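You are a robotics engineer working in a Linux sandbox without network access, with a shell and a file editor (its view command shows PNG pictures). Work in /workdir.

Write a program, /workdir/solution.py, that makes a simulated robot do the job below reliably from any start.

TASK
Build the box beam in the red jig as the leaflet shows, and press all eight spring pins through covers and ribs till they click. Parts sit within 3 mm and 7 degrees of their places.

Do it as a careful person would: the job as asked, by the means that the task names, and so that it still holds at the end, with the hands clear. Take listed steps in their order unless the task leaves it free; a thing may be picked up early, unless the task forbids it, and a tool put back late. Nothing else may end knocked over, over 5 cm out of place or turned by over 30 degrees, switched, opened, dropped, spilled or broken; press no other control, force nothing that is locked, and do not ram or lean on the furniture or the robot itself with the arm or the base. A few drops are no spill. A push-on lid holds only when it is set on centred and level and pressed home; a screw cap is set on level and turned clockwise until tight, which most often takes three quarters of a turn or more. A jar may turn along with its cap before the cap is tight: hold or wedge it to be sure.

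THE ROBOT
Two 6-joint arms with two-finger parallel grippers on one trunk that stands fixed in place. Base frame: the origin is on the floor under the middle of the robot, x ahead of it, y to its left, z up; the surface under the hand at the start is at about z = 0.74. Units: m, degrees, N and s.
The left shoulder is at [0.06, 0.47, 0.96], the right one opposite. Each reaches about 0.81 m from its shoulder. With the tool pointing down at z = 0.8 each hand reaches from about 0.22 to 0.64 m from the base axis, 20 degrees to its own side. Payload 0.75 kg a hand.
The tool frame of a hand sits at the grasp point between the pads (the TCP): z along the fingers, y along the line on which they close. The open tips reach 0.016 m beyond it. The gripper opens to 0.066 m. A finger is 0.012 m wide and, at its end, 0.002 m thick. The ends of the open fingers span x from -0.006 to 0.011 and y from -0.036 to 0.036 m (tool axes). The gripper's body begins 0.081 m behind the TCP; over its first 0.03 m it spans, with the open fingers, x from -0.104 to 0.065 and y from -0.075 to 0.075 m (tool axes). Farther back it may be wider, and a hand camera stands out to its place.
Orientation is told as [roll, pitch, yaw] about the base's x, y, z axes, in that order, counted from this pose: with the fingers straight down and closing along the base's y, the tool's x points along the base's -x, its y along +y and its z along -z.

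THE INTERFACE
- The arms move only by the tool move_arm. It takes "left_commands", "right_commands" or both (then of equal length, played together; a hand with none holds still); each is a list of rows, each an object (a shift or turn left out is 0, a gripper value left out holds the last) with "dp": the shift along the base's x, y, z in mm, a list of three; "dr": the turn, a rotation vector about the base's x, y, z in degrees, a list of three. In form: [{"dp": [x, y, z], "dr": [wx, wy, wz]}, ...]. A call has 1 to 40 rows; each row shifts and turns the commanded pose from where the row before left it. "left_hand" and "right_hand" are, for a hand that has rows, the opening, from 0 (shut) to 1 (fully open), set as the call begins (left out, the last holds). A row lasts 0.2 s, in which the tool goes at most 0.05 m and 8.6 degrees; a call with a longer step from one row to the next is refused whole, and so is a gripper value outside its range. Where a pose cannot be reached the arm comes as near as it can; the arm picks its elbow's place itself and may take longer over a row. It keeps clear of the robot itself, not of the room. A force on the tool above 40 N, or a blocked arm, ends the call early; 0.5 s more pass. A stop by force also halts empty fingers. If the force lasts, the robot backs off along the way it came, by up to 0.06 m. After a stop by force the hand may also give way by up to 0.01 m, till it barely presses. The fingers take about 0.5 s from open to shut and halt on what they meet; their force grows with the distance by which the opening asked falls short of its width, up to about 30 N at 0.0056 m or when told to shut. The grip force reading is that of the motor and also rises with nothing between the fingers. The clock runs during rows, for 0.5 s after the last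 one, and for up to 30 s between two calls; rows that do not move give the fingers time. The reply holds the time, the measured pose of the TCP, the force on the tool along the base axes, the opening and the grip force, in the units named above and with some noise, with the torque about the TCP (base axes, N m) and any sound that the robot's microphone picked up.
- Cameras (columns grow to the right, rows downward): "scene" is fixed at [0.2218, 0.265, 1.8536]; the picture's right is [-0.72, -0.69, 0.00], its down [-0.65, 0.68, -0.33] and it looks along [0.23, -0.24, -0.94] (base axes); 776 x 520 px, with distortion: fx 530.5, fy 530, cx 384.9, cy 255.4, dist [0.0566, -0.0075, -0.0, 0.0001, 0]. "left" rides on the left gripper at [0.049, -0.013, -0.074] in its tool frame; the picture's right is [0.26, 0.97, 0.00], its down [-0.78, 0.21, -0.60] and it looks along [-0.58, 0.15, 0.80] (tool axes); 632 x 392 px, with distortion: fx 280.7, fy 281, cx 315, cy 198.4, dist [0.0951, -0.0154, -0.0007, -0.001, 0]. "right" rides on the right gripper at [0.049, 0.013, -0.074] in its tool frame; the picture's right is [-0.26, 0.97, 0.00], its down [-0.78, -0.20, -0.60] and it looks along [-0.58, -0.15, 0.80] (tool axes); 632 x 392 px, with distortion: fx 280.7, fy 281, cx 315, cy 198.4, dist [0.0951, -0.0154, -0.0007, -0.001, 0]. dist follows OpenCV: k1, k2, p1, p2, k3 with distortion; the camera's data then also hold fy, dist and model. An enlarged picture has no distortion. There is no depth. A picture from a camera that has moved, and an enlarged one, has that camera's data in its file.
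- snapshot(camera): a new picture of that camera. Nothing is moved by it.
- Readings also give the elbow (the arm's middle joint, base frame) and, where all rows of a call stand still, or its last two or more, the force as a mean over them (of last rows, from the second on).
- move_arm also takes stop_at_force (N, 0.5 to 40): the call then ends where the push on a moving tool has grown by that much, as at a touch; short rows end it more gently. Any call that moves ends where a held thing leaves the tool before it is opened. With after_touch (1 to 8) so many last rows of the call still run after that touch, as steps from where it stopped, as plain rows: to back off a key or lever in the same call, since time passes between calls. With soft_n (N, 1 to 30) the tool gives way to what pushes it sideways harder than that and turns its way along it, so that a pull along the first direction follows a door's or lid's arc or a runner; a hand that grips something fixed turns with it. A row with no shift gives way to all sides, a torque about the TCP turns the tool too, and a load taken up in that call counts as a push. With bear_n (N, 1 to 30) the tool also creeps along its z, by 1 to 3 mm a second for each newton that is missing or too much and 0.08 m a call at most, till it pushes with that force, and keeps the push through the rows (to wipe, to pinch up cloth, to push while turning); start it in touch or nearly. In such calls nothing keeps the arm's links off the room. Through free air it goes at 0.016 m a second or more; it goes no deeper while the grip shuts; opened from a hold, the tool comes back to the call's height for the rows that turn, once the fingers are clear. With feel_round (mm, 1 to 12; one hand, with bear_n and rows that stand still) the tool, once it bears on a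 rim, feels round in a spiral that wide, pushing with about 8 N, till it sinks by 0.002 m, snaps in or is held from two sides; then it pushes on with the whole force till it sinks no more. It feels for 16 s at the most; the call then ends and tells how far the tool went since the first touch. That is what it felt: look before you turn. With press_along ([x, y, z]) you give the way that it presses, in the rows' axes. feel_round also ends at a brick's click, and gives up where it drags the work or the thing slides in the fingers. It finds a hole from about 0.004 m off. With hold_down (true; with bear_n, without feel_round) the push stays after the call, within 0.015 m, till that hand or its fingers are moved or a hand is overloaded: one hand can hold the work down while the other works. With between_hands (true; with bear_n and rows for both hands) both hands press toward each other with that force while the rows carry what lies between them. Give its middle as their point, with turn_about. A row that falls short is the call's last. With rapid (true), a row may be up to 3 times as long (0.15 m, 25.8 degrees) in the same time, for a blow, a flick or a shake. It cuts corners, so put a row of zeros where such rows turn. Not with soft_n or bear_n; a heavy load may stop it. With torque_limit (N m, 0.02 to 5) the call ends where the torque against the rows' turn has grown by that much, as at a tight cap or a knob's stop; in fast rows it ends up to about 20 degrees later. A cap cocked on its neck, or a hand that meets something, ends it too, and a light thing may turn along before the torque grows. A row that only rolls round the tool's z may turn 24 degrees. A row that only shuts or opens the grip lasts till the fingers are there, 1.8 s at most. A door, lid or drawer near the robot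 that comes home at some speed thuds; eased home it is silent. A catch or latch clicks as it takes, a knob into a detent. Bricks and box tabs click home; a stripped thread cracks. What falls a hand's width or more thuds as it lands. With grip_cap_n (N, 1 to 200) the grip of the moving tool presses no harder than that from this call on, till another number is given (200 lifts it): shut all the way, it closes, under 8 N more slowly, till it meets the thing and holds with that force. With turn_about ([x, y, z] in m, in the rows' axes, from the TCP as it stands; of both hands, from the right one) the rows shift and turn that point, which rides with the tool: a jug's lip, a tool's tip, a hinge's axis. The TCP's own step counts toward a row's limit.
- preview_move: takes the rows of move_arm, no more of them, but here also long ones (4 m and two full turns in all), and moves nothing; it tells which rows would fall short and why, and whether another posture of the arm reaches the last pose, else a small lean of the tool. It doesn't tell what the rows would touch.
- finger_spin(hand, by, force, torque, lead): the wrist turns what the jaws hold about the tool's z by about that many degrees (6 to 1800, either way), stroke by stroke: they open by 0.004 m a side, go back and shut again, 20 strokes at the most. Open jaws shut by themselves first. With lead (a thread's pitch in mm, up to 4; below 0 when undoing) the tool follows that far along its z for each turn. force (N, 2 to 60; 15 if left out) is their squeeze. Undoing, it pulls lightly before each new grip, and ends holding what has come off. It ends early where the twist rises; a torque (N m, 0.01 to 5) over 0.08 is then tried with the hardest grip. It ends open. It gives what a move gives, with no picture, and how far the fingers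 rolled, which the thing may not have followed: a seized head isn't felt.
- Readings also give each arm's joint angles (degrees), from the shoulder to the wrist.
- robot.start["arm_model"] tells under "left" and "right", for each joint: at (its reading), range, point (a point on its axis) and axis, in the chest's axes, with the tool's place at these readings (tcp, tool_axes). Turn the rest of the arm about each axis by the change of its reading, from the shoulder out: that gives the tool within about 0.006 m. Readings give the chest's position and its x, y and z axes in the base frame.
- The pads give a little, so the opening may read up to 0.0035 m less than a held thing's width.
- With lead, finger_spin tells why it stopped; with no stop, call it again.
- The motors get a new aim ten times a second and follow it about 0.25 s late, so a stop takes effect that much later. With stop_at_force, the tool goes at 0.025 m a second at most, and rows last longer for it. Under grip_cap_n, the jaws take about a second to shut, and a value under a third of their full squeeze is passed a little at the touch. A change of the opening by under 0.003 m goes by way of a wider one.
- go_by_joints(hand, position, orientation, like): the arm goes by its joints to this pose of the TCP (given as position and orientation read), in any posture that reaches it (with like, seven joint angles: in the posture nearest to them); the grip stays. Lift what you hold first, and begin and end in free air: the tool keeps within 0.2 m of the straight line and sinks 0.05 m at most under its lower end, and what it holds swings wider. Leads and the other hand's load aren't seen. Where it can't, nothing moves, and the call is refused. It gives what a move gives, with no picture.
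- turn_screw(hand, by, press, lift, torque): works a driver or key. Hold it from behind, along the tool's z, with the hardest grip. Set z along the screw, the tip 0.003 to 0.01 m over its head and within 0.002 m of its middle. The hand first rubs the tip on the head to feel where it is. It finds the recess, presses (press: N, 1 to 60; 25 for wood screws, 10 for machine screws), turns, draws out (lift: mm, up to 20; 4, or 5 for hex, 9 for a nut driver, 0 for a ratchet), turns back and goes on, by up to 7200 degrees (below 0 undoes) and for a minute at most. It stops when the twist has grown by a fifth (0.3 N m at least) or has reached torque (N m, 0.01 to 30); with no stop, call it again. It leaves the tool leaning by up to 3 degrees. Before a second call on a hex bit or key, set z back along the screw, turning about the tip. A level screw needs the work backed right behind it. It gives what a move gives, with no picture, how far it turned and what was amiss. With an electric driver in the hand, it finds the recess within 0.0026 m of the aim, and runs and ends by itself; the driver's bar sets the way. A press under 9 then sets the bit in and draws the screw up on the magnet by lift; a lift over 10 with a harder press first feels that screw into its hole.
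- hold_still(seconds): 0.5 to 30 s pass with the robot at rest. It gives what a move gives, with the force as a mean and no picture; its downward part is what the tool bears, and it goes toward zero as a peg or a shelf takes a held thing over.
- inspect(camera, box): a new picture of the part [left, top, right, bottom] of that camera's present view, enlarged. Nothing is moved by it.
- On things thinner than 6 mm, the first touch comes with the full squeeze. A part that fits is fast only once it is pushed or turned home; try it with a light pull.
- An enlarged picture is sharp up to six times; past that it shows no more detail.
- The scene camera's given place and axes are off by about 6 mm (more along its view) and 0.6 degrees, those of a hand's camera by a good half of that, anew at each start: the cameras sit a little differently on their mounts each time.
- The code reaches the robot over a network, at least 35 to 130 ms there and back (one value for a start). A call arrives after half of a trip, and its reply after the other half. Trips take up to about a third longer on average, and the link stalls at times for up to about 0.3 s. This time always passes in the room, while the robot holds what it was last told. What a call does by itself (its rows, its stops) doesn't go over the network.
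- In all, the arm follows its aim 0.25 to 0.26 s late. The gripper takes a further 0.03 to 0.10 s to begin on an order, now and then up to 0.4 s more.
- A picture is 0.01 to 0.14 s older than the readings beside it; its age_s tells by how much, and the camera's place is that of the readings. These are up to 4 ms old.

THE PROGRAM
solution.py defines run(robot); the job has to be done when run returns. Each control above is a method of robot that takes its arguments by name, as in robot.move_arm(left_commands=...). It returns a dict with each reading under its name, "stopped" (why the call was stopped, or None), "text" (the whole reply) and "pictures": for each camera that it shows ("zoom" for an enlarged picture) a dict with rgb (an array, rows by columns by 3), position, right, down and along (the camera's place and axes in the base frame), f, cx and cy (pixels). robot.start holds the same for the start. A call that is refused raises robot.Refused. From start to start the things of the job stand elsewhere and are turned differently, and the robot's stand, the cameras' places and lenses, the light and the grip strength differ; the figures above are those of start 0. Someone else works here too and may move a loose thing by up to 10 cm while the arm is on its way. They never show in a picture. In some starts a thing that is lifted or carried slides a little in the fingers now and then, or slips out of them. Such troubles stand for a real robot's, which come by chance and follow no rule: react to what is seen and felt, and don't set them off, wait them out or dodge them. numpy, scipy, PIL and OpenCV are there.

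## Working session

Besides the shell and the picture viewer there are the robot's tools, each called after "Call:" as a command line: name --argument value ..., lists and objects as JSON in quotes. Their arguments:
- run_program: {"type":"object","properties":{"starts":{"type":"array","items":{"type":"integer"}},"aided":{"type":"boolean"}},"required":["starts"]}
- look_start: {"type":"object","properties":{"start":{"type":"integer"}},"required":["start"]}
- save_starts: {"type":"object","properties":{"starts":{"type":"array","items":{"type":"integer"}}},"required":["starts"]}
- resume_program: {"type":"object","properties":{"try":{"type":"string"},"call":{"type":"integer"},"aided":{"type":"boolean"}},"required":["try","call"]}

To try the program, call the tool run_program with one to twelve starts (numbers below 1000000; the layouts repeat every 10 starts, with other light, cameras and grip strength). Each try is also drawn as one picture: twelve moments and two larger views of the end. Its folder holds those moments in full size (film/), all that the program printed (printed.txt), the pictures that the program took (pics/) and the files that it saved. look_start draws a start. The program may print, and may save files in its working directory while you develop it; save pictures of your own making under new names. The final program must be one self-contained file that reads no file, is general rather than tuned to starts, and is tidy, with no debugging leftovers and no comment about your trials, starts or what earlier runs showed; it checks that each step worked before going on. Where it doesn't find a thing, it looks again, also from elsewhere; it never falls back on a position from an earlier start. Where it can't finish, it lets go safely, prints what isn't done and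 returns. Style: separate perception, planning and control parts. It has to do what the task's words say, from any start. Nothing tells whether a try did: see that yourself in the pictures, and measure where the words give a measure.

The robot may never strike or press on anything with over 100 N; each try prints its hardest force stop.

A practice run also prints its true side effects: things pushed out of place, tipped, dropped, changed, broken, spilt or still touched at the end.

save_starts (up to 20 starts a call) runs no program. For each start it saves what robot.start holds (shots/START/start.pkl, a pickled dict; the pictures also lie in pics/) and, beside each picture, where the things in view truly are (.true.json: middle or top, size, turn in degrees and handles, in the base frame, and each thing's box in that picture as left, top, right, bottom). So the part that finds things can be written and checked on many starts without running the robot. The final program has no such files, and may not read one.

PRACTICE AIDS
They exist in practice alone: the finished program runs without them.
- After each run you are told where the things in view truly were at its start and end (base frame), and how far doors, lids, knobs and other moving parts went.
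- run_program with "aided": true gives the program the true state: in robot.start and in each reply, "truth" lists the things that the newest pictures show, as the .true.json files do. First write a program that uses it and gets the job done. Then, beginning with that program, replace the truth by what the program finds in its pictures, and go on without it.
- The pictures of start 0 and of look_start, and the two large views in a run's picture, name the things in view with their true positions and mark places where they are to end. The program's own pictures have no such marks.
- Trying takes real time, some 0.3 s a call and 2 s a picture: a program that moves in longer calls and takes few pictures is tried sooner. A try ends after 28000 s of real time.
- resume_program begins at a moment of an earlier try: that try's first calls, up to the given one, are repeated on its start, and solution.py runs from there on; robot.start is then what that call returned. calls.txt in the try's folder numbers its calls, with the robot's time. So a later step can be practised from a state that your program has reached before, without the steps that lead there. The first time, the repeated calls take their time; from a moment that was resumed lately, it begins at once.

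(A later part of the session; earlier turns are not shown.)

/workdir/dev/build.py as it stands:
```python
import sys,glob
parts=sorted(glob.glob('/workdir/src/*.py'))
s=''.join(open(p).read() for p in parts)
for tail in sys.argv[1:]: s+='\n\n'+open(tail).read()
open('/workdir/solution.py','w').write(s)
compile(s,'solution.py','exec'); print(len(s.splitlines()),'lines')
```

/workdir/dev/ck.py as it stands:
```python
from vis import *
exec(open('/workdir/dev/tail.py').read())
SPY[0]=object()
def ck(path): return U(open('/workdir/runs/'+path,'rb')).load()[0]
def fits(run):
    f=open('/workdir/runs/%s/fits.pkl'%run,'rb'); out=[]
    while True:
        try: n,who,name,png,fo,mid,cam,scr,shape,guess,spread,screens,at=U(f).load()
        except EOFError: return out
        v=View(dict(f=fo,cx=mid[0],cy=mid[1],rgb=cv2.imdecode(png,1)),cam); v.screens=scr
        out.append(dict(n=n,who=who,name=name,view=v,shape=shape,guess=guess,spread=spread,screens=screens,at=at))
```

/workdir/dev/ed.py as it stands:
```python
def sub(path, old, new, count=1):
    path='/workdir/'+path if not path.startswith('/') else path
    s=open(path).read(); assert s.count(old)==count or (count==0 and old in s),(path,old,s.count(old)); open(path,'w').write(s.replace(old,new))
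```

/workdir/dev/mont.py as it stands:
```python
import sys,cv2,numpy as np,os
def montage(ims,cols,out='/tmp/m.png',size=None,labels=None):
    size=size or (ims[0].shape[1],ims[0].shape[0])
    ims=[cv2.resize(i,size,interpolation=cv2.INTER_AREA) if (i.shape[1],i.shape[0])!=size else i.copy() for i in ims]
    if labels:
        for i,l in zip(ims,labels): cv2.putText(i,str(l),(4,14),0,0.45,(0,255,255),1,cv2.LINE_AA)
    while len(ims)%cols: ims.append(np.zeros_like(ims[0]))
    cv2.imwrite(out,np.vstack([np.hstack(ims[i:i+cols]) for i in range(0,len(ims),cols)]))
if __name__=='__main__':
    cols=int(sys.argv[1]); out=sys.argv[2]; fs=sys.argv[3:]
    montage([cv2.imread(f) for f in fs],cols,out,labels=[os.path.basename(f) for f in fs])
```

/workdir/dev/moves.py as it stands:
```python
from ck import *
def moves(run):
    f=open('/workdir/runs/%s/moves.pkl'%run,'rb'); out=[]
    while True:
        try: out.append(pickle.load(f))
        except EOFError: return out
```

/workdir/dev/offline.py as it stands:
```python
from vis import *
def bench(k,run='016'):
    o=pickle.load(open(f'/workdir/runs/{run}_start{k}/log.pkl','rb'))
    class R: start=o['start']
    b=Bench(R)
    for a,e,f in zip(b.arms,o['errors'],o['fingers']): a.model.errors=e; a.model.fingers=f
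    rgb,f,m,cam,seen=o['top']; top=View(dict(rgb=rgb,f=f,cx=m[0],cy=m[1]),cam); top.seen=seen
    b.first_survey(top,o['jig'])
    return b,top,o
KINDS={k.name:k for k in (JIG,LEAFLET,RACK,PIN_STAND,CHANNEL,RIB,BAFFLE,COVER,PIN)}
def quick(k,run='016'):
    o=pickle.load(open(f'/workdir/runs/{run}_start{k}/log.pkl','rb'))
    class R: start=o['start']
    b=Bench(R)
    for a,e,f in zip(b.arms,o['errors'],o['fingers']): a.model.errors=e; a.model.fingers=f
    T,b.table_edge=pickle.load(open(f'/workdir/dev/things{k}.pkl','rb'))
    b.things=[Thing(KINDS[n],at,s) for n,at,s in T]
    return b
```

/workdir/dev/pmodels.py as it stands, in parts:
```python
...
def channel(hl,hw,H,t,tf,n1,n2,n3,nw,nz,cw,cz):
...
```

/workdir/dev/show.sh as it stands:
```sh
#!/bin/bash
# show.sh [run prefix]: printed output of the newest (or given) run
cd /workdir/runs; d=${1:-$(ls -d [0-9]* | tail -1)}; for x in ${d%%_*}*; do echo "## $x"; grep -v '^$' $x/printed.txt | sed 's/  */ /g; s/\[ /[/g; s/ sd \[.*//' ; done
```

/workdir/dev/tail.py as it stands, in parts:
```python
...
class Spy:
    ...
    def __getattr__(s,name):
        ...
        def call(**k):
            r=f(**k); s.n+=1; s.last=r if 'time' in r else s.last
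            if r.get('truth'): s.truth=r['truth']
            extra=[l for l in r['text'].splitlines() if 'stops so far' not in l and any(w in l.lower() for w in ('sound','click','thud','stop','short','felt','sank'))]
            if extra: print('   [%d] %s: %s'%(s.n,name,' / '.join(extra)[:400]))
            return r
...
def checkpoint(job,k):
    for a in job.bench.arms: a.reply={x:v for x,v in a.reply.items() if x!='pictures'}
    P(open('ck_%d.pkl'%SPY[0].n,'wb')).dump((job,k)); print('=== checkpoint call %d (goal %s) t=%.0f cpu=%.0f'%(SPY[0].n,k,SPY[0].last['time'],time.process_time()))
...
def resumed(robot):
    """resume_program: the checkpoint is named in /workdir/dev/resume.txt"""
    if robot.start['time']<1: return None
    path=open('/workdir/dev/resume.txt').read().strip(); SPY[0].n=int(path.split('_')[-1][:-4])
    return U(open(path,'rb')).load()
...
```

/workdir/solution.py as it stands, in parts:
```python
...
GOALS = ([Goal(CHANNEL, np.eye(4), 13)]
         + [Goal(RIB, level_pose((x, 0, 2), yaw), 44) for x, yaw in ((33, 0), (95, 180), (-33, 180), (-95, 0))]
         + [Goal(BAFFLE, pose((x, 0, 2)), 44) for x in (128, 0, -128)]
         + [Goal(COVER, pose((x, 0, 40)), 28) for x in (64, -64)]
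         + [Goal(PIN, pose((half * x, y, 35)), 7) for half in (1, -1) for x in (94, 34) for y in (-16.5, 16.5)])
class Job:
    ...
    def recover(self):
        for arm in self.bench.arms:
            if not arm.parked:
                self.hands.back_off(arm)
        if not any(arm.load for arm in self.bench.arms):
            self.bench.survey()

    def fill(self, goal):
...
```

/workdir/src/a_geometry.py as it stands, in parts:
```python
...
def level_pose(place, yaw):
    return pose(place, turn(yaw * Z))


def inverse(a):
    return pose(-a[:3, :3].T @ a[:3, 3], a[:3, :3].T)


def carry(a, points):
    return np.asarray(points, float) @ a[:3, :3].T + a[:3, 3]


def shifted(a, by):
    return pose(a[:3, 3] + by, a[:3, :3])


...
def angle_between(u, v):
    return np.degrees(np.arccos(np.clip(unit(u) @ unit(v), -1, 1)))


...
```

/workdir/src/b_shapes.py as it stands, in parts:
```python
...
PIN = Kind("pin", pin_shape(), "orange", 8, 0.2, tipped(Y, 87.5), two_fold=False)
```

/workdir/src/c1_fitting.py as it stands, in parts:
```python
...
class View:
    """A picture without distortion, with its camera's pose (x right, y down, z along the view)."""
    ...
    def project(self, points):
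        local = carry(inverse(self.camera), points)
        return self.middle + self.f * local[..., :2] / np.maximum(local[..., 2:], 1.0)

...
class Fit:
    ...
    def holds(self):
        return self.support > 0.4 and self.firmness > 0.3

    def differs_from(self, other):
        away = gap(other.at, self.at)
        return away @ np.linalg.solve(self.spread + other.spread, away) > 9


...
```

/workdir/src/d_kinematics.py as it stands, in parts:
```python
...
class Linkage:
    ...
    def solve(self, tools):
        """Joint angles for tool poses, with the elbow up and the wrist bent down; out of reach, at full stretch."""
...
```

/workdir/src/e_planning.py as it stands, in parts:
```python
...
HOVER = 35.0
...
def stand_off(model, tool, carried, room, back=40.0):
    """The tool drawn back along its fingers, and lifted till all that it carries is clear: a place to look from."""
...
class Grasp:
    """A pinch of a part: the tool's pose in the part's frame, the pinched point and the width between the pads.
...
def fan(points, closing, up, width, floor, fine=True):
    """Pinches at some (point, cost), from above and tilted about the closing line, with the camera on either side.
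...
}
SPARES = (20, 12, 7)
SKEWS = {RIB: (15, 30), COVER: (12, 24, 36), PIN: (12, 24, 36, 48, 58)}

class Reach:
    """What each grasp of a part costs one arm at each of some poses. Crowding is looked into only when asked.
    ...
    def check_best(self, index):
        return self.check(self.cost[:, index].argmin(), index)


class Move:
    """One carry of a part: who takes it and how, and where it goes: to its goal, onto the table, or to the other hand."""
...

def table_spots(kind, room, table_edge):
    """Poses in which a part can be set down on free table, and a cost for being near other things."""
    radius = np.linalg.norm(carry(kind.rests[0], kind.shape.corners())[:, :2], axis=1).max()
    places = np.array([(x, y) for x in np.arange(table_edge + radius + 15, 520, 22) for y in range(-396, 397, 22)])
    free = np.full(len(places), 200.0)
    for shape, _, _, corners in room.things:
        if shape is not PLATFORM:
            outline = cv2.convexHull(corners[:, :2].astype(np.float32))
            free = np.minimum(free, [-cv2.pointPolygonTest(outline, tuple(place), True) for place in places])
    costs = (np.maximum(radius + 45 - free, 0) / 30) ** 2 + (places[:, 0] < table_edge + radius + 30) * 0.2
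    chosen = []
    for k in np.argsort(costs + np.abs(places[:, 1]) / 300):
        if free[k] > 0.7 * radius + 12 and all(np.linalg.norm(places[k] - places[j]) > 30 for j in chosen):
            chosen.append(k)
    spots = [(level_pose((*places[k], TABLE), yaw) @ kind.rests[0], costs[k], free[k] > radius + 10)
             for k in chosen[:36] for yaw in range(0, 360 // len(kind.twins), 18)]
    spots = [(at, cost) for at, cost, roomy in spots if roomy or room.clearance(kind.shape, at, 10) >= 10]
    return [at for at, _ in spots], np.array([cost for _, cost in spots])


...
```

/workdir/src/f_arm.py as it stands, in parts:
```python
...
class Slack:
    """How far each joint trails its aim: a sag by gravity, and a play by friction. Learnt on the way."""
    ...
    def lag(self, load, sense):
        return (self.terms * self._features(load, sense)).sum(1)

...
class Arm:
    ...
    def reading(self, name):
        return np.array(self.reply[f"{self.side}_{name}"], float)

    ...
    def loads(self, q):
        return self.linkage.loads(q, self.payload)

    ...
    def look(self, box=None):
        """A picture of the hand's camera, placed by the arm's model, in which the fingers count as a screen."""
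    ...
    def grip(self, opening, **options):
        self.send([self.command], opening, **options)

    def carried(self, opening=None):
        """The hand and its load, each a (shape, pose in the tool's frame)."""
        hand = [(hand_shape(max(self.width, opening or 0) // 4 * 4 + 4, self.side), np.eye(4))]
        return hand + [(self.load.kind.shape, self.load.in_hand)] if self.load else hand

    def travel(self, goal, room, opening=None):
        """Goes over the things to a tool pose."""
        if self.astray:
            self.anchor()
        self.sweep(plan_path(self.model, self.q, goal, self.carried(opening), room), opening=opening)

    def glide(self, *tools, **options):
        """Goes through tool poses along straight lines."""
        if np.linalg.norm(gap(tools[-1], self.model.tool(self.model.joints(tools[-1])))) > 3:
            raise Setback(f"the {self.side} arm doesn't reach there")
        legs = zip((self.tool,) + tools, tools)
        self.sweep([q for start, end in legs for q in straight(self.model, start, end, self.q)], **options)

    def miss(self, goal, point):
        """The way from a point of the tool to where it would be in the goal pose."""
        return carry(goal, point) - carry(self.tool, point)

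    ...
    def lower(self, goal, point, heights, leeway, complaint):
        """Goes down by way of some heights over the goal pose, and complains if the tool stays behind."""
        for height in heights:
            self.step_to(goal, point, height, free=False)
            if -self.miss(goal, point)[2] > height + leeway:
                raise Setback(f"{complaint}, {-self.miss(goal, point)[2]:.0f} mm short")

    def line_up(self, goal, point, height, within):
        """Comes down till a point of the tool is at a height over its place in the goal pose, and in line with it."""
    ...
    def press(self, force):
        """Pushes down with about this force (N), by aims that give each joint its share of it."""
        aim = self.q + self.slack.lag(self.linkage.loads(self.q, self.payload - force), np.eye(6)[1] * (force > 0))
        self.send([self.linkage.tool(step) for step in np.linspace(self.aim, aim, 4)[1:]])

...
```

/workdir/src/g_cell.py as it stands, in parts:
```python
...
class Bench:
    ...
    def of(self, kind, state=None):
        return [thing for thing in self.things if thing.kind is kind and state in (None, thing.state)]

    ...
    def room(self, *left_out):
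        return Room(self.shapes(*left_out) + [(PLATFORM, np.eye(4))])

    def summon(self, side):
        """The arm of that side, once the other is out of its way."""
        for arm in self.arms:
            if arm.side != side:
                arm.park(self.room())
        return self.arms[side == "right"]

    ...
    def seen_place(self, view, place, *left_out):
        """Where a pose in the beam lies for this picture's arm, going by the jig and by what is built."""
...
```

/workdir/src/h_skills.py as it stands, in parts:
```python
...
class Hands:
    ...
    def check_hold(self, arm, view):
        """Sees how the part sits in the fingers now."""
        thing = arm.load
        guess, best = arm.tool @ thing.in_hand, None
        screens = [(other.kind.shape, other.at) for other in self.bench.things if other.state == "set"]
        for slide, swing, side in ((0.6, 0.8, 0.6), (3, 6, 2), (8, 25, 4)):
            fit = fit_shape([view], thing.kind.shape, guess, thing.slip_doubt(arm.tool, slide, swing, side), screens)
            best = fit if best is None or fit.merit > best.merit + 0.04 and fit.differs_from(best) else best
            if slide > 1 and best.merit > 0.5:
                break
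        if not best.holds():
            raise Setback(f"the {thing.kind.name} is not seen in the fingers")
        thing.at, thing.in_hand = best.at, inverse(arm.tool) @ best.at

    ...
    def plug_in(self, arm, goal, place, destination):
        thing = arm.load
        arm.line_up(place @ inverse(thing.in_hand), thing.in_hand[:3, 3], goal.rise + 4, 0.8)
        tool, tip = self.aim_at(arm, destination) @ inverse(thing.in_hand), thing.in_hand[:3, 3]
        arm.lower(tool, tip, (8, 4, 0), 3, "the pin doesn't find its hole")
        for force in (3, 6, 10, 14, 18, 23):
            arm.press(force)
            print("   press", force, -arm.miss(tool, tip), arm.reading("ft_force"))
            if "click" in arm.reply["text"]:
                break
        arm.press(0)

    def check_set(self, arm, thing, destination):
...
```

```bash
cd /workdir; dev/show.sh | grep -v glide | cut -c1-200
```

```text
## 034_start1
TOP [488.43 100.41 826.95]
 truth [([0.524, 0.092, 0.798], 87, [0.787, 0.809]), ([0.488, 0.105, 0.803], 2, [0.78, 0.826])]
 [485] step h9 [0.1 0.7 9.2] rot 6.6
 [486] step h5 [-0.3 -0.2 4.4] rot 6.5
 truth [([0.524, 0.092, 0.798], 87, [0.787, 0.809]), ([0.488, 0.105, 0.803], 2, [0.78, 0.826])]
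 press 0 [0.2 0.6 5.0] [6.5 9.5 -1.6]
 press 3 [-0.8 -0.5 0.1] [-1.1 -0.3 3.8]
 press 6 [-2.8 -2.9 -7.8] [-6.9 -6.9 4.5]
 truth [([0.524, 0.092, 0.798], 87, [0.787, 0.809]), ([0.488, 0.105, 0.803], 2, [0.78, 0.826])]
 press 10 [-7.5 -8.4 -29.1] [-6. -8.3 4.4]
 press 15 [-16.9 -20.1 -66.9] [-2.3 -2.5 2.7]
 truth [([0.524, 0.092, 0.798], 87, [0.787, 0.809]), ([0.489, 0.105, 0.803], 2, [0.78, 0.826])]
 press 20 [-17.3 -20.6 -69.6] [-8.8 -10.9 30.1]
 [496] move_arm: stopped in row 3 (right hand): the force on the tool passed its limit at 40 N (the readings are from after the stop); the commanded pose is now the measured one
the right arm's move ended early: stopped in row 3 (right hand): the force on the tool passed its limit at 40 N (the readings are from after the stop); the commanded pose is now the measured one
time: 973.6
left_position: [0.1209, 0.7191, 1.0217]
left_orientation: [2.7, 1.1, 72.0]
left_ft_force: [0.3, -0.6, -0.3]
left_moment: [0.0, -0.02, 0.03]
left_grip_width: 0.0125
left_grasp_force: 32.9
left_joint angles: [-74.1, -18.2, 0.0, 116.3, -2.8, 82.9, -1.8]
left_elbow: [0.0523, 0.4303, 1.2634]
right_position: [0.4578, 0.0689, 0.7683]
right_orientation: [-7.8, 37.0, -138.2]
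right_ft_force: [-3.0, -1.9, 1.8]
right_moment: [0.14, -0.08, -0.06]
right_grip_width: 0.0139
right_grasp_force: 0.1
right_joint angles: [53.3, 57.4, 0.0, 61.4, 1.8, 23.4, -172.5]
right_elbow: [0.2298, -0.24, 1.0728]
right joints allow a turn about the tool's z of: [350.0, 0.0]
chest position: [-0.0004, -0.0001, 0.9601]
chest axes: [[1.0, 0.0, 0.0002], [0.0, 1.0, 0.0001], [-0.0002, -0.0001, 1.0]]
stops so far: 1, the hardest at 40 N
stopped in row 3 (right hand): the force on the tool passed its limit at 40 N (the readings are from after the stop); the commanded pose is now the measured one
 truth [([0.524, 0.092, 0.798], 87, [0.787, 0.809]), ([0.489, 0.105, 0.803], 2, [0.78, 0.826])]
TOP [524.55 100.75 828.79]
 truth [([0.524, 0.092, 0.798], 87, [0.787, 0.809]), ([0.489, 0.105, 0.803], 2, [0.78, 0.826])]
 [503] step h9 [1.0 -1.2 7.8] rot 7.0
 [504] step h5 [-0.3 0.6 5.9] rot 7.0
 truth [([0.524, 0.092, 0.798], 87, [0.787, 0.809]), ([0.489, 0.105, 0.803], 2, [0.78, 0.826])]
 press 0 [-0.2 1.4 8.1] [-2.5 -3.4 0.3]
 press 3 [-2.4 -1.6 -1.9] [-12. -16.2 2. ]
 press 6 [-4.8 -4.0 -11.1] [-0.1 0.2 2.7]
 truth [([0.524, 0.092, 0.798], 87, [0.787, 0.809]), ([0.489, 0.105, 0.803], 2, [0.78, 0.826])]
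 press 10 [-5.1 -4.4 -13.7] [2.4 3.1 11. ]
 press 15 [-4.9 -4.3 -14.1] [-9.4 -10.5 18.7]
 truth [([0.524, 0.092, 0.798], 87, [0.787, 0.809]), ([0.489, 0.105, 0.803], 2, [0.78, 0.825])]
 press 20 [-4.5 -3.9 -14.4] [-8.1 -9.3 30.8]
 [514] move_arm: stopped in row 3 (right hand): the force on the tool passed its limit at 40 N (the readings are from after the stop); the commanded pose is now the measured one
the right arm's move ended early: stopped in row 3 (right hand): the force on the tool passed its limit at 40 N (the readings are from after the stop); the commanded pose is now the measured one
time: 996.2
left_position: [0.1209, 0.7191, 1.0217]
left_orientation: [2.7, 1.1, 72.0]
left_ft_force: [0.4, 0.4, -0.2]
left_moment: [-0.02, 0.0, -0.01]
left_grip_width: 0.0126
left_grasp_force: 33.6
left_joint angles: [-74.1, -18.2, 0.0, 116.3, -2.8, 82.9, -1.8]
left_elbow: [0.0523, 0.4303, 1.2634]
right_position: [0.5109, 0.0822, 0.8239]
right_orientation: [-9.1, 41.1, -142.1]
right_ft_force: [-5.9, -7.7, 2.1]
right_moment: [0.26, -0.15, -0.03]
right_grip_width: 0.0
right_grasp_force: 0.2
right_joint angles: [50.6, 60.8, 0.0, 45.1, 1.2, 32.2, -171.5]
right_elbow: [0.2458, -0.2453, 1.0558]
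right joints allow a turn about the tool's z of: [340.0, 0.0]
chest position: [-0.0003, 0.0, 0.9601]
chest axes: [[1.0, 0.0, 0.0], [0.0, 1.0, 0.0], [0.0, 0.0, 1.0]]
stops so far: 2, the hardest at 40 N
stopped in row 3 (right hand): the force on the tool passed its limit at 40 N (the readings are from after the stop); the commanded pose is now the measured one
 truth [([0.524, 0.093, 0.798], 87, [0.787, 0.809]), ([0.489, 0.105, 0.803], 1, [0.78, 0.826])]
```

```bash
cd /workdir; cat > /tmp/e.py <<'E'
import sys; sys.path.insert(0,'/workdir/dev')
from ed import sub
sub('src/h_skills.py','''            best = fit if best is None or fit.merit > best.merit + 0.04 and fit.differs_from(best) else best
''','''            if best is None or fit.merit > best.merit + (0.04 if fit.differs_from(best) or not best.holds() else 0.09):
                best = fit
''')
sub('src/h_skills.py','''        for force in (3, 6, 10, 14, 18, 23):
            arm.press(force)
            print("   press", force, -arm.miss(tool, tip), arm.reading("ft_force"))
            if "click" in arm.reply["text"]:
                break
        arm.press(0)
''','''
    def press_home(self, thing, destination):
        """Pinches a standing pin's plunger and bears down on its collar; tells whether it clicked."""
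        bench = self.bench
        move = pressing_move([arm.model for arm in bench.arms], destination, bench.room(thing))
        arm = bench.summon(move.side)
        tool = destination @ move.approach
        arm.travel(stand_off(arm.model, shifted(tool, 10 * Z), arm.carried(move.opening), bench.room(), 25), bench.room(), move.opening)
        tool = bench.seen_place(arm.look(), destination) @ move.approach
        point = carry(inverse(move.approach), move.grasp.point)
        arm.line_up(tool, point, 10, 1.2)
        arm.lower(tool, point, (5, 2), 3, "the fingers don't get down beside the plunger")
        arm.grip(0)
        for force in (3, 6, 10, 14, 18, 22, 26, 30):
            arm.press(force)
            print("   press", force, -arm.miss(tool, point), arm.reading("ft_force"), arm.width)
            if "click" in arm.reply["text"] or arm.miss(tool, point)[2] > 5:
                break
        arm.press(0)
        arm.grip(move.opening)
        arm.glide(shifted(arm.tool, HOVER * Z))
''')
sub('src/h_skills.py','''(8, 4, 0), 3, "the pin''','''(8, 4, 0), 4, "the pin''')
sub('src/e_planning.py','''SPARES = (20, 12, 7)
''','''SPARES = (20, 12, 7)
''')
sub('src/e_planning.py','''def table_spots(''','''def pressing_move(models, at, room):
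    """The best pinch of a standing pin's plunger in which the fingers' lowest corners bear on its collar."""
    collar, grasps = 38.5 * Z, []
    for grasp in fan([(collar, 0)], Y, Z, 7, 0):
        corner = min(([x, 0, 16] for x in (-2.5, 7.5)), key=lambda corner: grasp.tool[2, :3] @ corner)
        tilt = angle_between(grasp.tool[:3, 2], -Z)
        if tilt > 10:
            grasps.append(Grasp(shifted(grasp.tool, collar - carry(grasp.tool, corner)), collar, 7, (tilt / 40) ** 2))
    poses, moves = [at @ level_pose((0, 0, 0), yaw) for yaw in range(0, 180, 12)], []
    for model in models:
        reach = Reach(model, PIN, grasps, poses, room, (14, 9), 15, held=True)
        while np.isfinite(reach.cost).any():
            index = (reach.cost.min(0) + reach.own).argmin()
            if reach.check_best(index):
                moves.append(Move(reach.cost[:, index].min() + reach.own[index], reach, index, at))
                moves[-1].approach = inverse(at) @ reach.tools[reach.cost[:, index].argmin(), index]
                break
    return min(moves, key=Move.rank, default=None)


def table_spots(''')
sub('dev/tail.py',"('sound','click'","('heard','sound','click'")
E
python3 /tmp/e.py; echo /workdir/runs/032_start1/ck_345.pkl > dev/resume.txt
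cat > dev/t3.py <<'E'
def pins(spy,arm):
    arm.look(); print('   truth',[(t['centre'],t['tilt'],t['foot_top_z']) for t in spy.truth if 'pin' in t['name'] and 0.78<t['centre'][2]<0.85])
def run(robot):
    SPY[0]=spy=Spy(robot)
    try:
        job,k0=resumed(robot); QUIET[0]=False
        b=job.bench
        for k in (10,11,12):
            before=b.of(PIN,'set')
            assert job.fill(GOALS[k]); checkpoint(job,k+1)
            th=[t for t in b.of(PIN,'set') if t not in before][0]
            arm=[a for a in b.arms if not a.parked][0]; pins(spy,arm)
            th.at=shifted(job.channel()@GOALS[k].in_channel,-5.8*Z)
            try: job.hands.press_home(th,th.at)
            except Setback as e: print(e); job.recover()
            arm=[a for a in b.arms if not a.parked][0]; pins(spy,arm)
    except Exception: traceback.print_exc(file=sys.stdout)
    finally: print('\n'*3000)
E
python3 dev/build.py dev/tail.py dev/t3.py
cd dev; python3 - <<'E'
from ck import *
job=ck('032_start1/ck_345.pkl'); b=job.bench
for k in range(10,18):
    at=shifted(job.channel()@GOALS[k].in_channel,-5.8*Z); t=time.time()
    m=pressing_move([a.model for a in b.arms],at,b.room())
    print(k,m.side,tilt(at@m.approach),m.opening,round(m.cost,2),time.time()-t)
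E
```

```text
2214 lines
10 left t15H 21 0.14 0.01631450653076172
11 left t15H 21 0.14 0.005956411361694336
12 left t25L 21 0.4 0.005817413330078125
13 left t15H 21 0.25 0.005853891372680664
14 right t15H 21 0.18 0.005855083465576172
15 right t15H 21 0.14 0.005703926086425781
16 right t25L 21 0.48 0.0057446956634521484
17 right t25H 21 0.39 0.005804300308227539
```

Call:
resume_program --try "032_start1" --call 345 --aided true

```text
start 1: the simulator could not run this start; take another
```

```bash
cd /workdir; dev/show.sh | grep -v 'glide\|recognise' | cut -c1-200
```

```text
## 035_start1
PICK pin [325. -114. 746.] by left t34L o32 w12 sk0 cost 0.4 final True
 [349] step h4 [0.8 -1.5 5.1] rot 0.7
 [350] step h0 [0.4 -0.2 -0.3] rot 0.6
 [351] grip 0 -> 12.6 force 32.8
 [353] hold #1 0.40/0.35 0.47/0.43 0.49/0.46 d [0.7 -1.7 -1.1 0.6 -0.0 1.0]
BUILD IN pin [94. -16.5 35. ] by left t52H bend 61
 [356] hold #0 0.55/0.51 0.59/0.57 d [0.0 -0.1 0.1 -0.1 0.4 0.0]
 [356] seen_place 0.71/0.59 n101 d [-0.2 0.3 0.7 -0.1 -0.1 -0.0]
 [358] step h15 [-0.2 0.6 14.0] rot 0.6
 [359] step h11 [-0.6 -0.2 10.3] rot 0.6
 [360] hold #0 0.49/0.46 0.51/0.47 0.48/0.46 d [-0.0 -0.0 -0.1 -0.0 0.2 0.0]
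 [360] seen_place 0.71/0.68 n93 d [0.1 0.5 0.2 -0.1 -0.1 0.0]
 [361] step h8 [-0.7 -0.6 8.5] rot 0.8
 [362] step h4 [0.7 -1.3 6.6] rot 0.8
 [363] step h0 [2.9 -2.4 6.5] rot 0.6
the pin doesn't find its hole, 6 mm short
 [365] hold #0 0.54/0.50 0.58/0.56 d [-0.2 -0.1 -0.1 -0.1 0.4 0.0]
BUILD IN pin [94. -16.5 35. ] by left t53H bend 61
 [367] hold #0 0.54/0.51 0.59/0.58 d [-0.1 -0.0 -0.1 -0.0 0.2 0.0]
 [367] seen_place 0.70/0.64 n100 d [-0.3 0.2 0.8 -0.1 -0.0 -0.1]
 [369] step h15 [-0.4 0.8 14.3] rot 0.3
 [370] step h11 [-0.0 0.3 10.0] rot 0.5
 [371] hold #0 0.49/0.46 0.52/0.47 0.46/0.38 d [-0.0 0.0 -0.1 0.0 0.1 0.0]
 [371] seen_place 0.69/0.66 n98 d [0.2 0.3 0.2 -0.1 -0.0 0.0]
 [372] step h8 [0.1 -0.9 8.0] rot 0.6
 [373] step h4 [0.9 -1.5 6.2] rot 0.3
 [374] step h0 [2.4 -2.1 6.0] rot 0.8
the pin doesn't find its hole, 6 mm short
 [376] hold #0 0.52/0.51 0.57/0.56 d [-0.2 -0.0 -0.1 -0.1 0.4 0.0]
BUILD IN pin [94. -16.5 35. ] by left t54H bend 62
 [378] hold #0 0.53/0.52 0.58/0.57 d [-0.2 -0.0 -0.1 -0.0 0.4 0.0]
 [378] seen_place 0.67/0.64 n103 d [-0.2 0.2 0.8 -0.0 -0.0 -0.1]
 [380] step h15 [0.5 -1.1 15.1] rot 0.2
 [381] step h11 [0.2 -0.7 11.5] rot 0.7
 [382] hold #0 0.49/0.44 0.50/0.44 0.44/0.37 d [-0.0 0.0 -0.1 0.0 0.1 0.0]
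 [382] seen_place 0.62/0.54 n98 d [-0.1 0.1 0.2 -0.0 -0.1 0.0]
 [383] step h8 [0.5 2.1 7.3] rot 0.1
 [384] step h4 [1.2 1.0 4.5] rot 0.2
 [385] step h0 [1.7 0.5 2.8] rot 0.2
 [386] grip 32 -> 32.7 force 0.1
 [388] seen_place 0.72/0.67 n177 d [-0.3 0.1 0.3 -0.0 -0.0 0.0]
 [388] check_set 0.52/0.49 n62 d [0.2 0.0 -0.0 -0.2 0.3 0.0]
=== checkpoint call 388 (goal 11) t=802 cpu=5
 truth []
 [392] seen_place 0.66/0.54 n311 d [1.1 -0.1 0.9 0.1 0.1 0.1]
 [394] step h14 [-1.1 -0.1 12.5] rot 0.5
 [395] step h10 [-0.4 -0.1 9.7] rot 0.6
 [396] step h5 [1.8 -0.4 6.6] rot 0.2
 [397] step h2 [0.5 0.8 1.7] rot 0.2
 [398] grip 0 -> 12.8 force 33.1
 press 3 [0.26 0.76 1.44] [-3.4 3. 4.2] 12.8
 press 6 [0.21 0.87 0.63] [-6.6 3.7 5. ] 12.8
 press 10 [-0.23 1.93 -1.73] [-1.8 1.6 6.8] 12.8
 [402] move_arm: heard: snap
 press 14 [-1.23 3.8 -7.3 ] [-2.9 1.5 11.6] 12.8
 [404] grip 21 -> 21.5 force 0.1
 truth []
PICK pin [451. -203. 746.] by right t39L o32 w12 sk0 cost 0.8 final True
 [413] step h4 [0.1 -1.2 3.0] rot 0.5
 [414] step h0 [-0.1 0.3 -0.6] rot 0.5
 [415] grip 0 -> 12.6 force 33.4
 [417] hold #0 0.43/0.41 0.49/0.47 0.50/0.47 d [0.3 -0.0 -0.2 0.1 0.4 0.1]
BUILD IN pin [94. 16.5 35. ] by right t47H bend 38
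 [420] hold #2 0.46/0.41 0.53/0.50 0.52/0.48 d [11.5 8.7 -5.2 9.5 -13.8 -0.8]
 [420] seen_place 0.54/0.51 n183 d [0.8 -0.1 2.6 0.0 0.0 -0.1]
SET DOWN [290. 175. 745.] t57L
 [423] hold #2 0.38/0.33 0.44/0.37 0.49/0.46 d [0.5 -4.9 13.0 17.3 6.2 1.3]
 [425] step h3 [-0.0 0.7 3.2] rot 0.1
 [426] step h-1 [-0.3 0.6 0.7] rot 0.7
 [427] grip 32 -> 32.7 force 0.1
PICK pin [296. 155. 746.] by left t40H o32 w12 sk0 cost 0.0 final True
 [435] step h4 [-0.0 0.4 3.3] rot 0.4
 [436] step h0 [-0.0 0.3 -0.4] rot 0.4
 [437] grip 0 -> 12.5 force 33.8
 [439] hold #0 0.50/0.41 0.57/0.45 0.60/0.43 d [0.3 1.1 0.3 0.0 -0.0 -0.7]
BUILD IN pin [94. 16.5 35. ] by left t48L bend 78
 [442] hold #0 0.54/0.50 0.59/0.54 d [0.2 0.3 -0.4 0.4 -0.2 0.0]
 [442] seen_place 0.55/0.32 n212 d [-0.8 -0.8 1.2 -0.3 -0.0 0.0]
 [444] step h15 [-0.7 0.5 14.3] rot 0.6
 [445] step h11 [-0.5 0.2 11.3] rot 0.8
 [446] hold #0 0.59/0.54 0.60/0.54 d [0.1 0.2 -0.1 0.3 -0.1 -0.0]
 [446] seen_place 0.54/0.33 n292 d [0.0 -0.3 0.9 -0.4 -0.2 0.1]
 [447] step h8 [0.3 -0.3 8.3] rot 1.1
 [448] step h4 [1.2 -0.6 5.1] rot 0.7
 [449] step h0 [1.4 -0.5 1.7] rot 0.7
 [450] grip 32 -> 31.6 force 0.0
 [452] seen_place 0.51/0.31 n136 d [0.0 -0.9 0.7 -0.1 -0.0 0.0]
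 [452] check_set 0.54/0.45 n97 d [0.6 0.0 1.1 0.3 0.5 0.0]
=== checkpoint call 452 (goal 12) t=959 cpu=12
 truth [([0.521, 0.104, 0.803], 1, [0.78, 0.826]), ([0.488, 0.104, 0.811], 0, [0.789, 0.834])]
 [455] seen_place 0.75/0.63 n198 d [0.3 0.1 0.5 0.0 -0.2 0.1]
 [457] step h14 [-0.0 0.3 13.8] rot 0.3
 [458] step h10 [0.3 0.5 10.3] rot 0.2
 [459] step h5 [-0.3 0.7 5.0] rot 0.2
 [460] step h2 [-1.9 0.9 0.3] rot 0.4
 [461] grip 0 -> 12.4 force 33.1
 press 3 [-1.23 -0.05 -0.24] [2.5 -2.1 5.1] 12.4
 press 6 [-1.55 0.29 -2.58] [-6.5 5.8 4.4] 12.4
 press 10 [-1.6 0.51 -3.79] [4.7 -3.5 9.5] 12.4
 [465] move_arm: heard: snap
 press 14 [-1.61 1.93 -8.58] [0.2 0.1 13. ] 12.5
 [467] grip 21 -> 20.6 force 0.1
 truth []
PICK pin [330. -306. 746.] by right t39H o32 w12 sk0 cost 0.3 final True
 [476] step h4 [-0.0 0.0 3.0] rot 0.9
 [477] step h0 [-0.9 -0.2 -0.5] rot 0.5
 [478] grip 0 -> 12.6 force 32.6
 [480] hold #0 0.43/0.36 0.48/0.39 0.49/0.40 d [-0.8 -0.1 -0.1 0.1 -0.2 -0.4]
BUILD IN pin [34. -16.5 35. ] by right t48L bend 46
```

```bash
cd /workdir
cd dev; cat > /tmp/an.py <<'E'
import sys; sys.path.insert(0,'/workdir/dev')
from moves import *
job=ck('032_start1/ck_345.pkl'); arms={a.side:a for a in job.bench.arms}
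rows=[]
for run in ('031_start1','032_start1','033_start1','035_start1'):
    for m in moves(run):
        if m['who']!='nudge' or m['astray']: continue
        a=arms[m['side']]; s=Slack(); s.terms=m['terms']; L=a.linkage
        q,aim=m['q0'].copy(),m['aim0']; 
        sl=np.zeros(6)
        for c in m['commands']:
            load=L.loads(q,m['payload']); up=np.maximum(s.lag(load,np.ones(6)),aim-q); lo=np.minimum(s.lag(load,-np.ones(6)),aim-q)
            aim=L.solve(c); d=aim-q-np.clip(aim-q,lo,up); q=q+d
        if run=='031_start1' and 330<m['n']<380 or run=='035_start1' and m['n']<400:
            print(run[:3],m['n'],m['side'][0],'daim',f'{m["aim"]-m["aim0"]}','dq',m['q']-m['q0'],'lag',m['aim']-m['q'],'err',(L.tool(m['q'])-L.tool(q))[:3,3].round(1))
E
python3 /tmp/an.py | sed 's/  */ /g; s/\[ /[/g; s/0\././g'
```

```text
031 336 r daim [.05 .52 -1.22 -.66 .34 .92] dq [.01 .27 -.26 -.08 .02 .29] lag [.1 -.42 -1.3 .24 .12 .19] err [-.3 -.2 1.5]
031 337 r daim [-.18 .71 -.42 .32 -.02 -.5 ] dq [. 1.01 -.83 -.1 .09 .01] lag [-.08 -.71 -.88 .66 .01 -.32] err [.4 .5 -.9]
031 339 r daim [.2 .61 1.2 1.65 -1.11 -2.15] dq [-.02 .5 .7 1.8 -.74 -2.42] lag [.13 -.65 -.25 .56 -.3 -.06] err [-.1 -.1 -.3]
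031 340 r daim [-.06 .75 -1.25 -.46 .3 .59] dq [.04 .89 -.82 -.48 .05 .82] lag [.03 -.78 -.67 .58 -.04 -.3 ] err [.6 .6 .1]
031 341 r daim [-.48 -1.11 -.51 -1.39 1.24 1.68] dq [-.27 .01 -.09 -1.08 1.07 1.31] lag [-.18 -1.9 -1.09 .28 .12 .07] err [-.4 -.1 -.5]
031 342 r daim [-.09 1.61 2.51 3.92 -2.02 -5.33] dq [-.09 .24 1.12 3.58 -1.43 -4.51] lag [-.17 -.54 .31 .62 -.46 -.75] err [.9 1.4 4.4]
031 348 r daim [.02 .53 .16 .61 -.4 -.82] dq [.02 .62 .03 .55 -.36 -.76] lag [.12 -.58 -.35 .59 -.07 -.29] err [.1 .1 -.7]
031 349 r daim [.03 .38 -1.12 -.67 .39 .92] dq [-.01 .46 -.57 -.43 .16 .77] lag [.16 -.65 -.89 .35 .16 -.14] err [.6 .2 1. ]
031 351 r daim [.05 .78 .95 1.57 -1. -2.1 ] dq [.02 .75 .22 1.16 -.47 -1.74] lag [.19 -.69 -.08 .78 -.3 -.5 ] err [.3 . .4]
031 352 r daim [.01 .63 .23 .81 -.47 -1.09] dq [.03 .37 .71 1.19 -.75 -1.54] lag [.17 -.43 -.57 .4 -.02 -.04] err [-.5 -.3 -.4]
031 353 r daim [-.63 -.78 .35 -.26 .73 .07] dq [-.1 .09 .19 .07 .32 .27] lag [-.36 -1.3 -.4 .07 .39 -.24] err [-1.4 1.6 -.9]
031 354 r daim [-.23 1.49 -.73 .76 -.22 -1.13] dq [-.37 .53 .08 .65 .04 -1.54] lag [-.22 -.35 -1.21 .18 .13 .17] err [.5 -1.2 1.5]
031 362 r daim [.04 .57 -.82 -.23 .12 .33] dq [.07 .3 .31 .24 -.25 .11] lag [.16 -.5 -1.22 . .04 .2 ] err [-1.3 -.1 -.1]
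031 363 r daim [-.36 .68 -.63 .15 .25 -.35] dq [-.06 .67 -.54 . .08 -.12] lag [-.15 -.49 -1.31 .15 .21 -.03] err [-.2 .1 -.5]
031 365 r daim [.35 .91 -.56 .2 -.47 -.14] dq [.01 .95 -.86 -.02 .1 .04] lag [.21 -.64 -.84 .42 -.34 -.18] err [.4 .4 1.4]
031 366 r daim [-.16 .76 -.28 .48 -.14 -.72] dq [.06 .51 -.08 .54 -.42 -.9 ] lag [-.01 -.39 -1.04 .35 -.05 -.01] err [.1 1. 2.7]
031 372 r daim [.05 .4 .74 1.01 -.69 -1.35] dq [.03 .46 .42 .9 -.35 -1.19] lag [.25 -.63 -.31 .3 -.38 .23] err [-.2 .7 1.4]
031 373 r daim [-.46 .59 -.8 -.07 .48 -.1 ] dq [-.08 .65 -.19 .05 .1 -.01] lag [-.13 -.7 -.92 .18 .01 .14] err [-.1 -.1 -1.3]
031 375 r daim [.42 .63 .68 1.09 -1.06 -1.29] dq [.05 .49 .23 .99 -.62 -1.34] lag [.24 -.65 -.33 .33 -.35 .2 ] err [.1 .2 .8]
031 376 r daim [-.4 .81 -.97 -.05 .41 -.11] dq [-.01 .69 -.29 .06 .11 -.14] lag [-.16 -.52 -1.01 .22 -.04 .23] err [-.4 .1 .7]
031 377 r daim [-.26 -1.19 .96 -.14 .33 .08] dq [-.35 .01 .33 .02 .23 -.02] lag [-.07 -1.72 -.38 .06 .06 .33] err [.9 -.5 .2]
031 378 r daim [.34 1.48 1.12 2.41 -1.65 -3.07] dq [.03 .39 1.09 2.26 -1.35 -3.09] lag [.25 -.63 -.34 .21 -.24 .35] err [.4 .2 .8]
035 349 l daim [-.42 .83 .7 1.58 -1.15 -2.1 ] dq [-.09 .88 .15 1.57 -1.18 -2.02] lag [-.19 -.43 .03 .56 -.49 -.4 ] err [.7 -1.2 1. ]
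035 350 l daim [.4 .32 .6 .55 -.96 -.38] dq [.06 .33 .54 .49 -.94 -.33] lag [.14 -.43 .09 .63 -.51 -.45] err [.2 . -.2]
035 358 l daim [.35 .63 -.72 .15 .31 .05] dq [.05 .64 -.41 . -.02 .02] lag [.15 -.5 -.68 -.08 .03 .06] err [-.1 .2 -.9]
035 359 l daim [.02 .49 -.31 -.09 -.06 .2 ] dq [.07 .54 -.32 .03 .01 .19] lag [.1 -.55 -.68 -.2 -.05 .07] err [-.5 -.3 -.6]
035 361 l daim [-.29 .42 -.23 -.19 -.31 .08] dq [-.19 .3 -.34 .08 -.17 -.1 ] lag [-.19 -.52 -.63 -.37 -.4 .05] err [-.2 -.4 .5]
035 362 l daim [-.08 .51 -.13 -.23 -.23 .37] dq [-.03 .42 -.3 -.37 -.13 .12] lag [-.25 -.43 -.45 -.23 -.49 .3 ] err [.6 -1.2 2.6]
035 363 l daim [-.04 .5 .67 -.63 -.51 1.21] dq [-.05 .15 .07 -.85 -.42 1.06] lag [-.24 -.09 .15 -. -.59 .45] err [2.2 -1.9 6.4]
035 369 l daim [.3 .8 -.74 .07 .21 .18] dq [.03 .76 -.08 .02 -.02 .18] lag [.19 -.31 -.84 -.3 .08 .05] err [-.3 .6 -.6]
035 370 l daim [.01 .54 -.39 -.08 -.06 .17] dq [-.01 .69 -.48 .02 . .08] lag [.21 -.46 -.74 -.39 .02 .13] err [.2 .1 -1. ]
035 372 l daim [-.27 .41 -.24 -.18 -.29 .07] dq [-.23 .33 -.36 -.13 -.38 -.16] lag [-.09 -.47 -.73 -.34 -.08 .12] err [.5 -.7 -. ]
035 373 l daim [.29 .49 .71 -.53 -.26 1.37] dq [.02 .27 .07 -.58 -.2 1.43] lag [.18 -.25 -.09 -.29 -.14 .06] err [.5 -1. 2.1]
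035 374 l daim [. .55 .25 -.42 -.32 .85] dq [.07 .2 .11 -1.01 -.13 .63] lag [.12 .1 .06 .3 -.33 .28] err [1.6 -1.8 5.9]
035 380 l daim [.31 .75 -.28 -.15 .06 .62] dq [.03 .89 -.59 -.1 -. .48] lag [.16 -.51 -.47 -.52 -.22 .33] err [.6 -1. .1]
035 381 l daim [-.31 .08 1.45 -.91 -.83 1.51] dq [.03 .01 1.02 -1.08 -.8 1.7 ] lag [-.18 -.44 -.04 -.34 -.26 .14] err [-.3 -.3 .4]
035 383 l daim [-.18 .54 -.74 .04 -.07 -.28] dq [-.44 .36 -.04 .03 -.31 -.24] lag [-.17 -.36 -.82 -.29 -.28 -.12] err [1.1 2.1 -.7]
035 384 l daim [.45 .54 -.39 .08 .29 .33] dq [.01 .58 -.56 .01 .05 .08] lag [.27 -.4 -.65 -.22 -.03 .13] err [1.1 .6 .5]
035 385 l daim [.13 .58 -.24 -.13 -.03 .41] dq [.03 .37 -.31 -.13 .06 .09] lag [.38 -.19 -.58 -.22 -.12 .45] err [1.4 .2 2.8]
035 394 l daim [-.32 .59 -.61 .07 .05 -.34] dq [-.04 .67 -.21 .11 -.03 -.43] lag [-.19 -.33 -.99 .19 .21 -.17] err [-.8 -. -1.5]
035 395 l daim [-.06 .43 -.32 .02 -.1 -.07] dq [-.05 .45 -.31 .04 . -. ] lag [-.2 -.35 -1. .17 .11 -.24] err [-.1 -.1 -.3]
035 396 l daim [-.02 .05 1.47 .09 -1.51 -.2 ] dq [-.1 .08 .6 .09 -1.38 -.25] lag [-.13 -.37 -.12 .17 -.03 -.19] err [1.6 -.3 1.5]
035 397 l daim [.33 .01 .91 -.03 -.94 .26] dq [. -.03 1.01 .02 -.94 -.07] lag [.19 -.34 -.23 .12 -.03 .14] err [.1 .8 -.3]
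```

```bash
cd /workdir; cat /tmp/q.py; cat dev/vis.py | head -20; cat > /tmp/r.py <<'E'
import sys; sys.path.insert(0,'/workdir/dev')
from offline import *
import matplotlib
E
python3 -c "import matplotlib; print(matplotlib.__version__)"; cat > /tmp/r.py <<'E'
import sys; sys.path.insert(0,'/workdir/dev')
from offline import *
from mont import montage
ims=[]
for k,(x,y) in ((0,(636,48)),(1,(627,-81)),(2,(583,-354)),(7,(789,-427)),(3,(749,-328)),(8,(500,0))):
    o=pickle.load(open(f'/workdir/runs/016_start{k}/log.pkl','rb'))
    rgb,f,m,cam,seen=o['top']; top=View(dict(rgb=rgb,f=f,cx=m[0],cy=m[1]),cam)
    c=top.project(np.array([x,y,746.])).astype(int); im=np.pad(rgb,((300,300),(300,300),(0,0)))[c[1]+300-230:c[1]+300+230,c[0]+300-230:c[0]+300+230,::-1].copy(); cv2.circle(im,(230,230),40,(0,255,0),1); ims.append(im)
montage(ims,3,'/tmp/m.png',labels=[0,1,2,7,3,8])
E
python3 /tmp/r.py
```

```text
import sys; sys.path.insert(0,'/workdir/dev')
from offline import *
def desc(m,at,ap=True):
    t=at@(m.approach if ap else m.grasp.tool)
    return '%s t%.0f%s o%s w%.0f sk%.0f'%(m.side[0],angle_between(t[:3,2],-Z),'H' if t[2,0]>0 else 'L',m.opening,m.grasp.width,np.linalg.norm(gap(m.approach,m.grasp.tool)[3:]))
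GOALS=[Goal(CHANNEL,np.eye(4),13)]+[Goal(RIB,level_pose((x,0,2),yaw),44) for x,yaw in((33,0),(95,180),(-33,180),(-95,0))]
GOALS+=[Goal(BAFFLE,pose((x,0,2)),44) for x in (128,0,-128)]+[Goal(COVER,pose((x,0,40)),28) for x in(64,-64)]
GOALS+=[Goal(PIN,pose((s*x,y,35)),7) for s in(1,-1) for x in (94,34) for y in(-16.5,16.5)]
for k in map(int,sys.argv[1:]):
    b=quick(k); C=b.of(JIG)[0].at@pose((0,0,10)); models=[a.model for a in b.arms]
    print('layout',k,'jig',C[:3,3])
    for g in GOALS:
        t0=time.time(); s=''
        for step in range(4):
            opts=[]
            for th in b.of(g.kind,'loose'):
                m=Planner(models,g,C,b.room(th),b.table_edge).from_table(th.at)
                if m: opts.append((m.rank(),id(th),th,m))
            if not opts: s+=' NONE'; break
            _,_,th,m=min(opts)
            s+=' | (%.0f,%.0f) %.1f %s -> '%(*th.kind.middle(th.at)[:2],m.cost,desc(m,th.at))
            if m.taker:
                s+='hand %s -> '%desc(m.taker,m.destination)
                th.state='held'
                m=Planner(models,g,C,b.room(th),b.table_edge).from_hand(models[m.taker.side=='right'],m.taker.grasp)
            th.at=m.destination; s+='%s %s'%('goal' if m.final else '(%.0f,%.0f)'%tuple(th.kind.middle(th.at)[:2]),desc(m,th.at,False).split()[1])
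            if m.final: th.state='set'; break
        print('%.1fs'%(time.time()-t0),g.kind.name,s)
import sys,pickle,time,glob
sys.path[:0]=['/workdir/dev']
exec(''.join(open(p).read() for p in sorted(glob.glob('/workdir/src/*.py'))))
from mont import montage
np.set_printoptions(precision=2,suppress=True,linewidth=170)
def overlay(view,items,scale=1,img=None):
    im=cv2.resize(view.rgb[:,:,::-1],None,fx=scale,fy=scale,interpolation=cv2.INTER_CUBIC).copy() if img is None else img
    for shape,at,*rest in items:
        t=Trace(view,shape,at,rest[0] if rest else (),count=2000)
        if not len(t.points): continue
        px,n,_=t.linearise(at); off,st=t.match(px,n,1.5)
        for p,o,s in zip(px,off,st):
            c=(0,255,0) if s>0.3 and abs(o)<1.3 else (0,0,255)
            q=((p+0.5)*scale-0.5).round().astype(int); im[q[1],q[0]]=c
            if scale>1: im[q[1]:q[1]+2,q[0]:q[0]+2]=c
    return im
def load(run,zoom=True):
    L=pickle.load(open(f'/workdir/runs/{run}/log.pkl','rb'))
    return [l for l in L if l[0]=='pic' and (not zoom or 'dist' not in l[3])]Traceback (most recent call last):
  File "<string>", line 1, in <module>
    import matplotlib; print(matplotlib.__version__)
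    ^^^^^^^^^^^^^^^^^
ModuleNotFoundError: No module named 'matplotlib'
```

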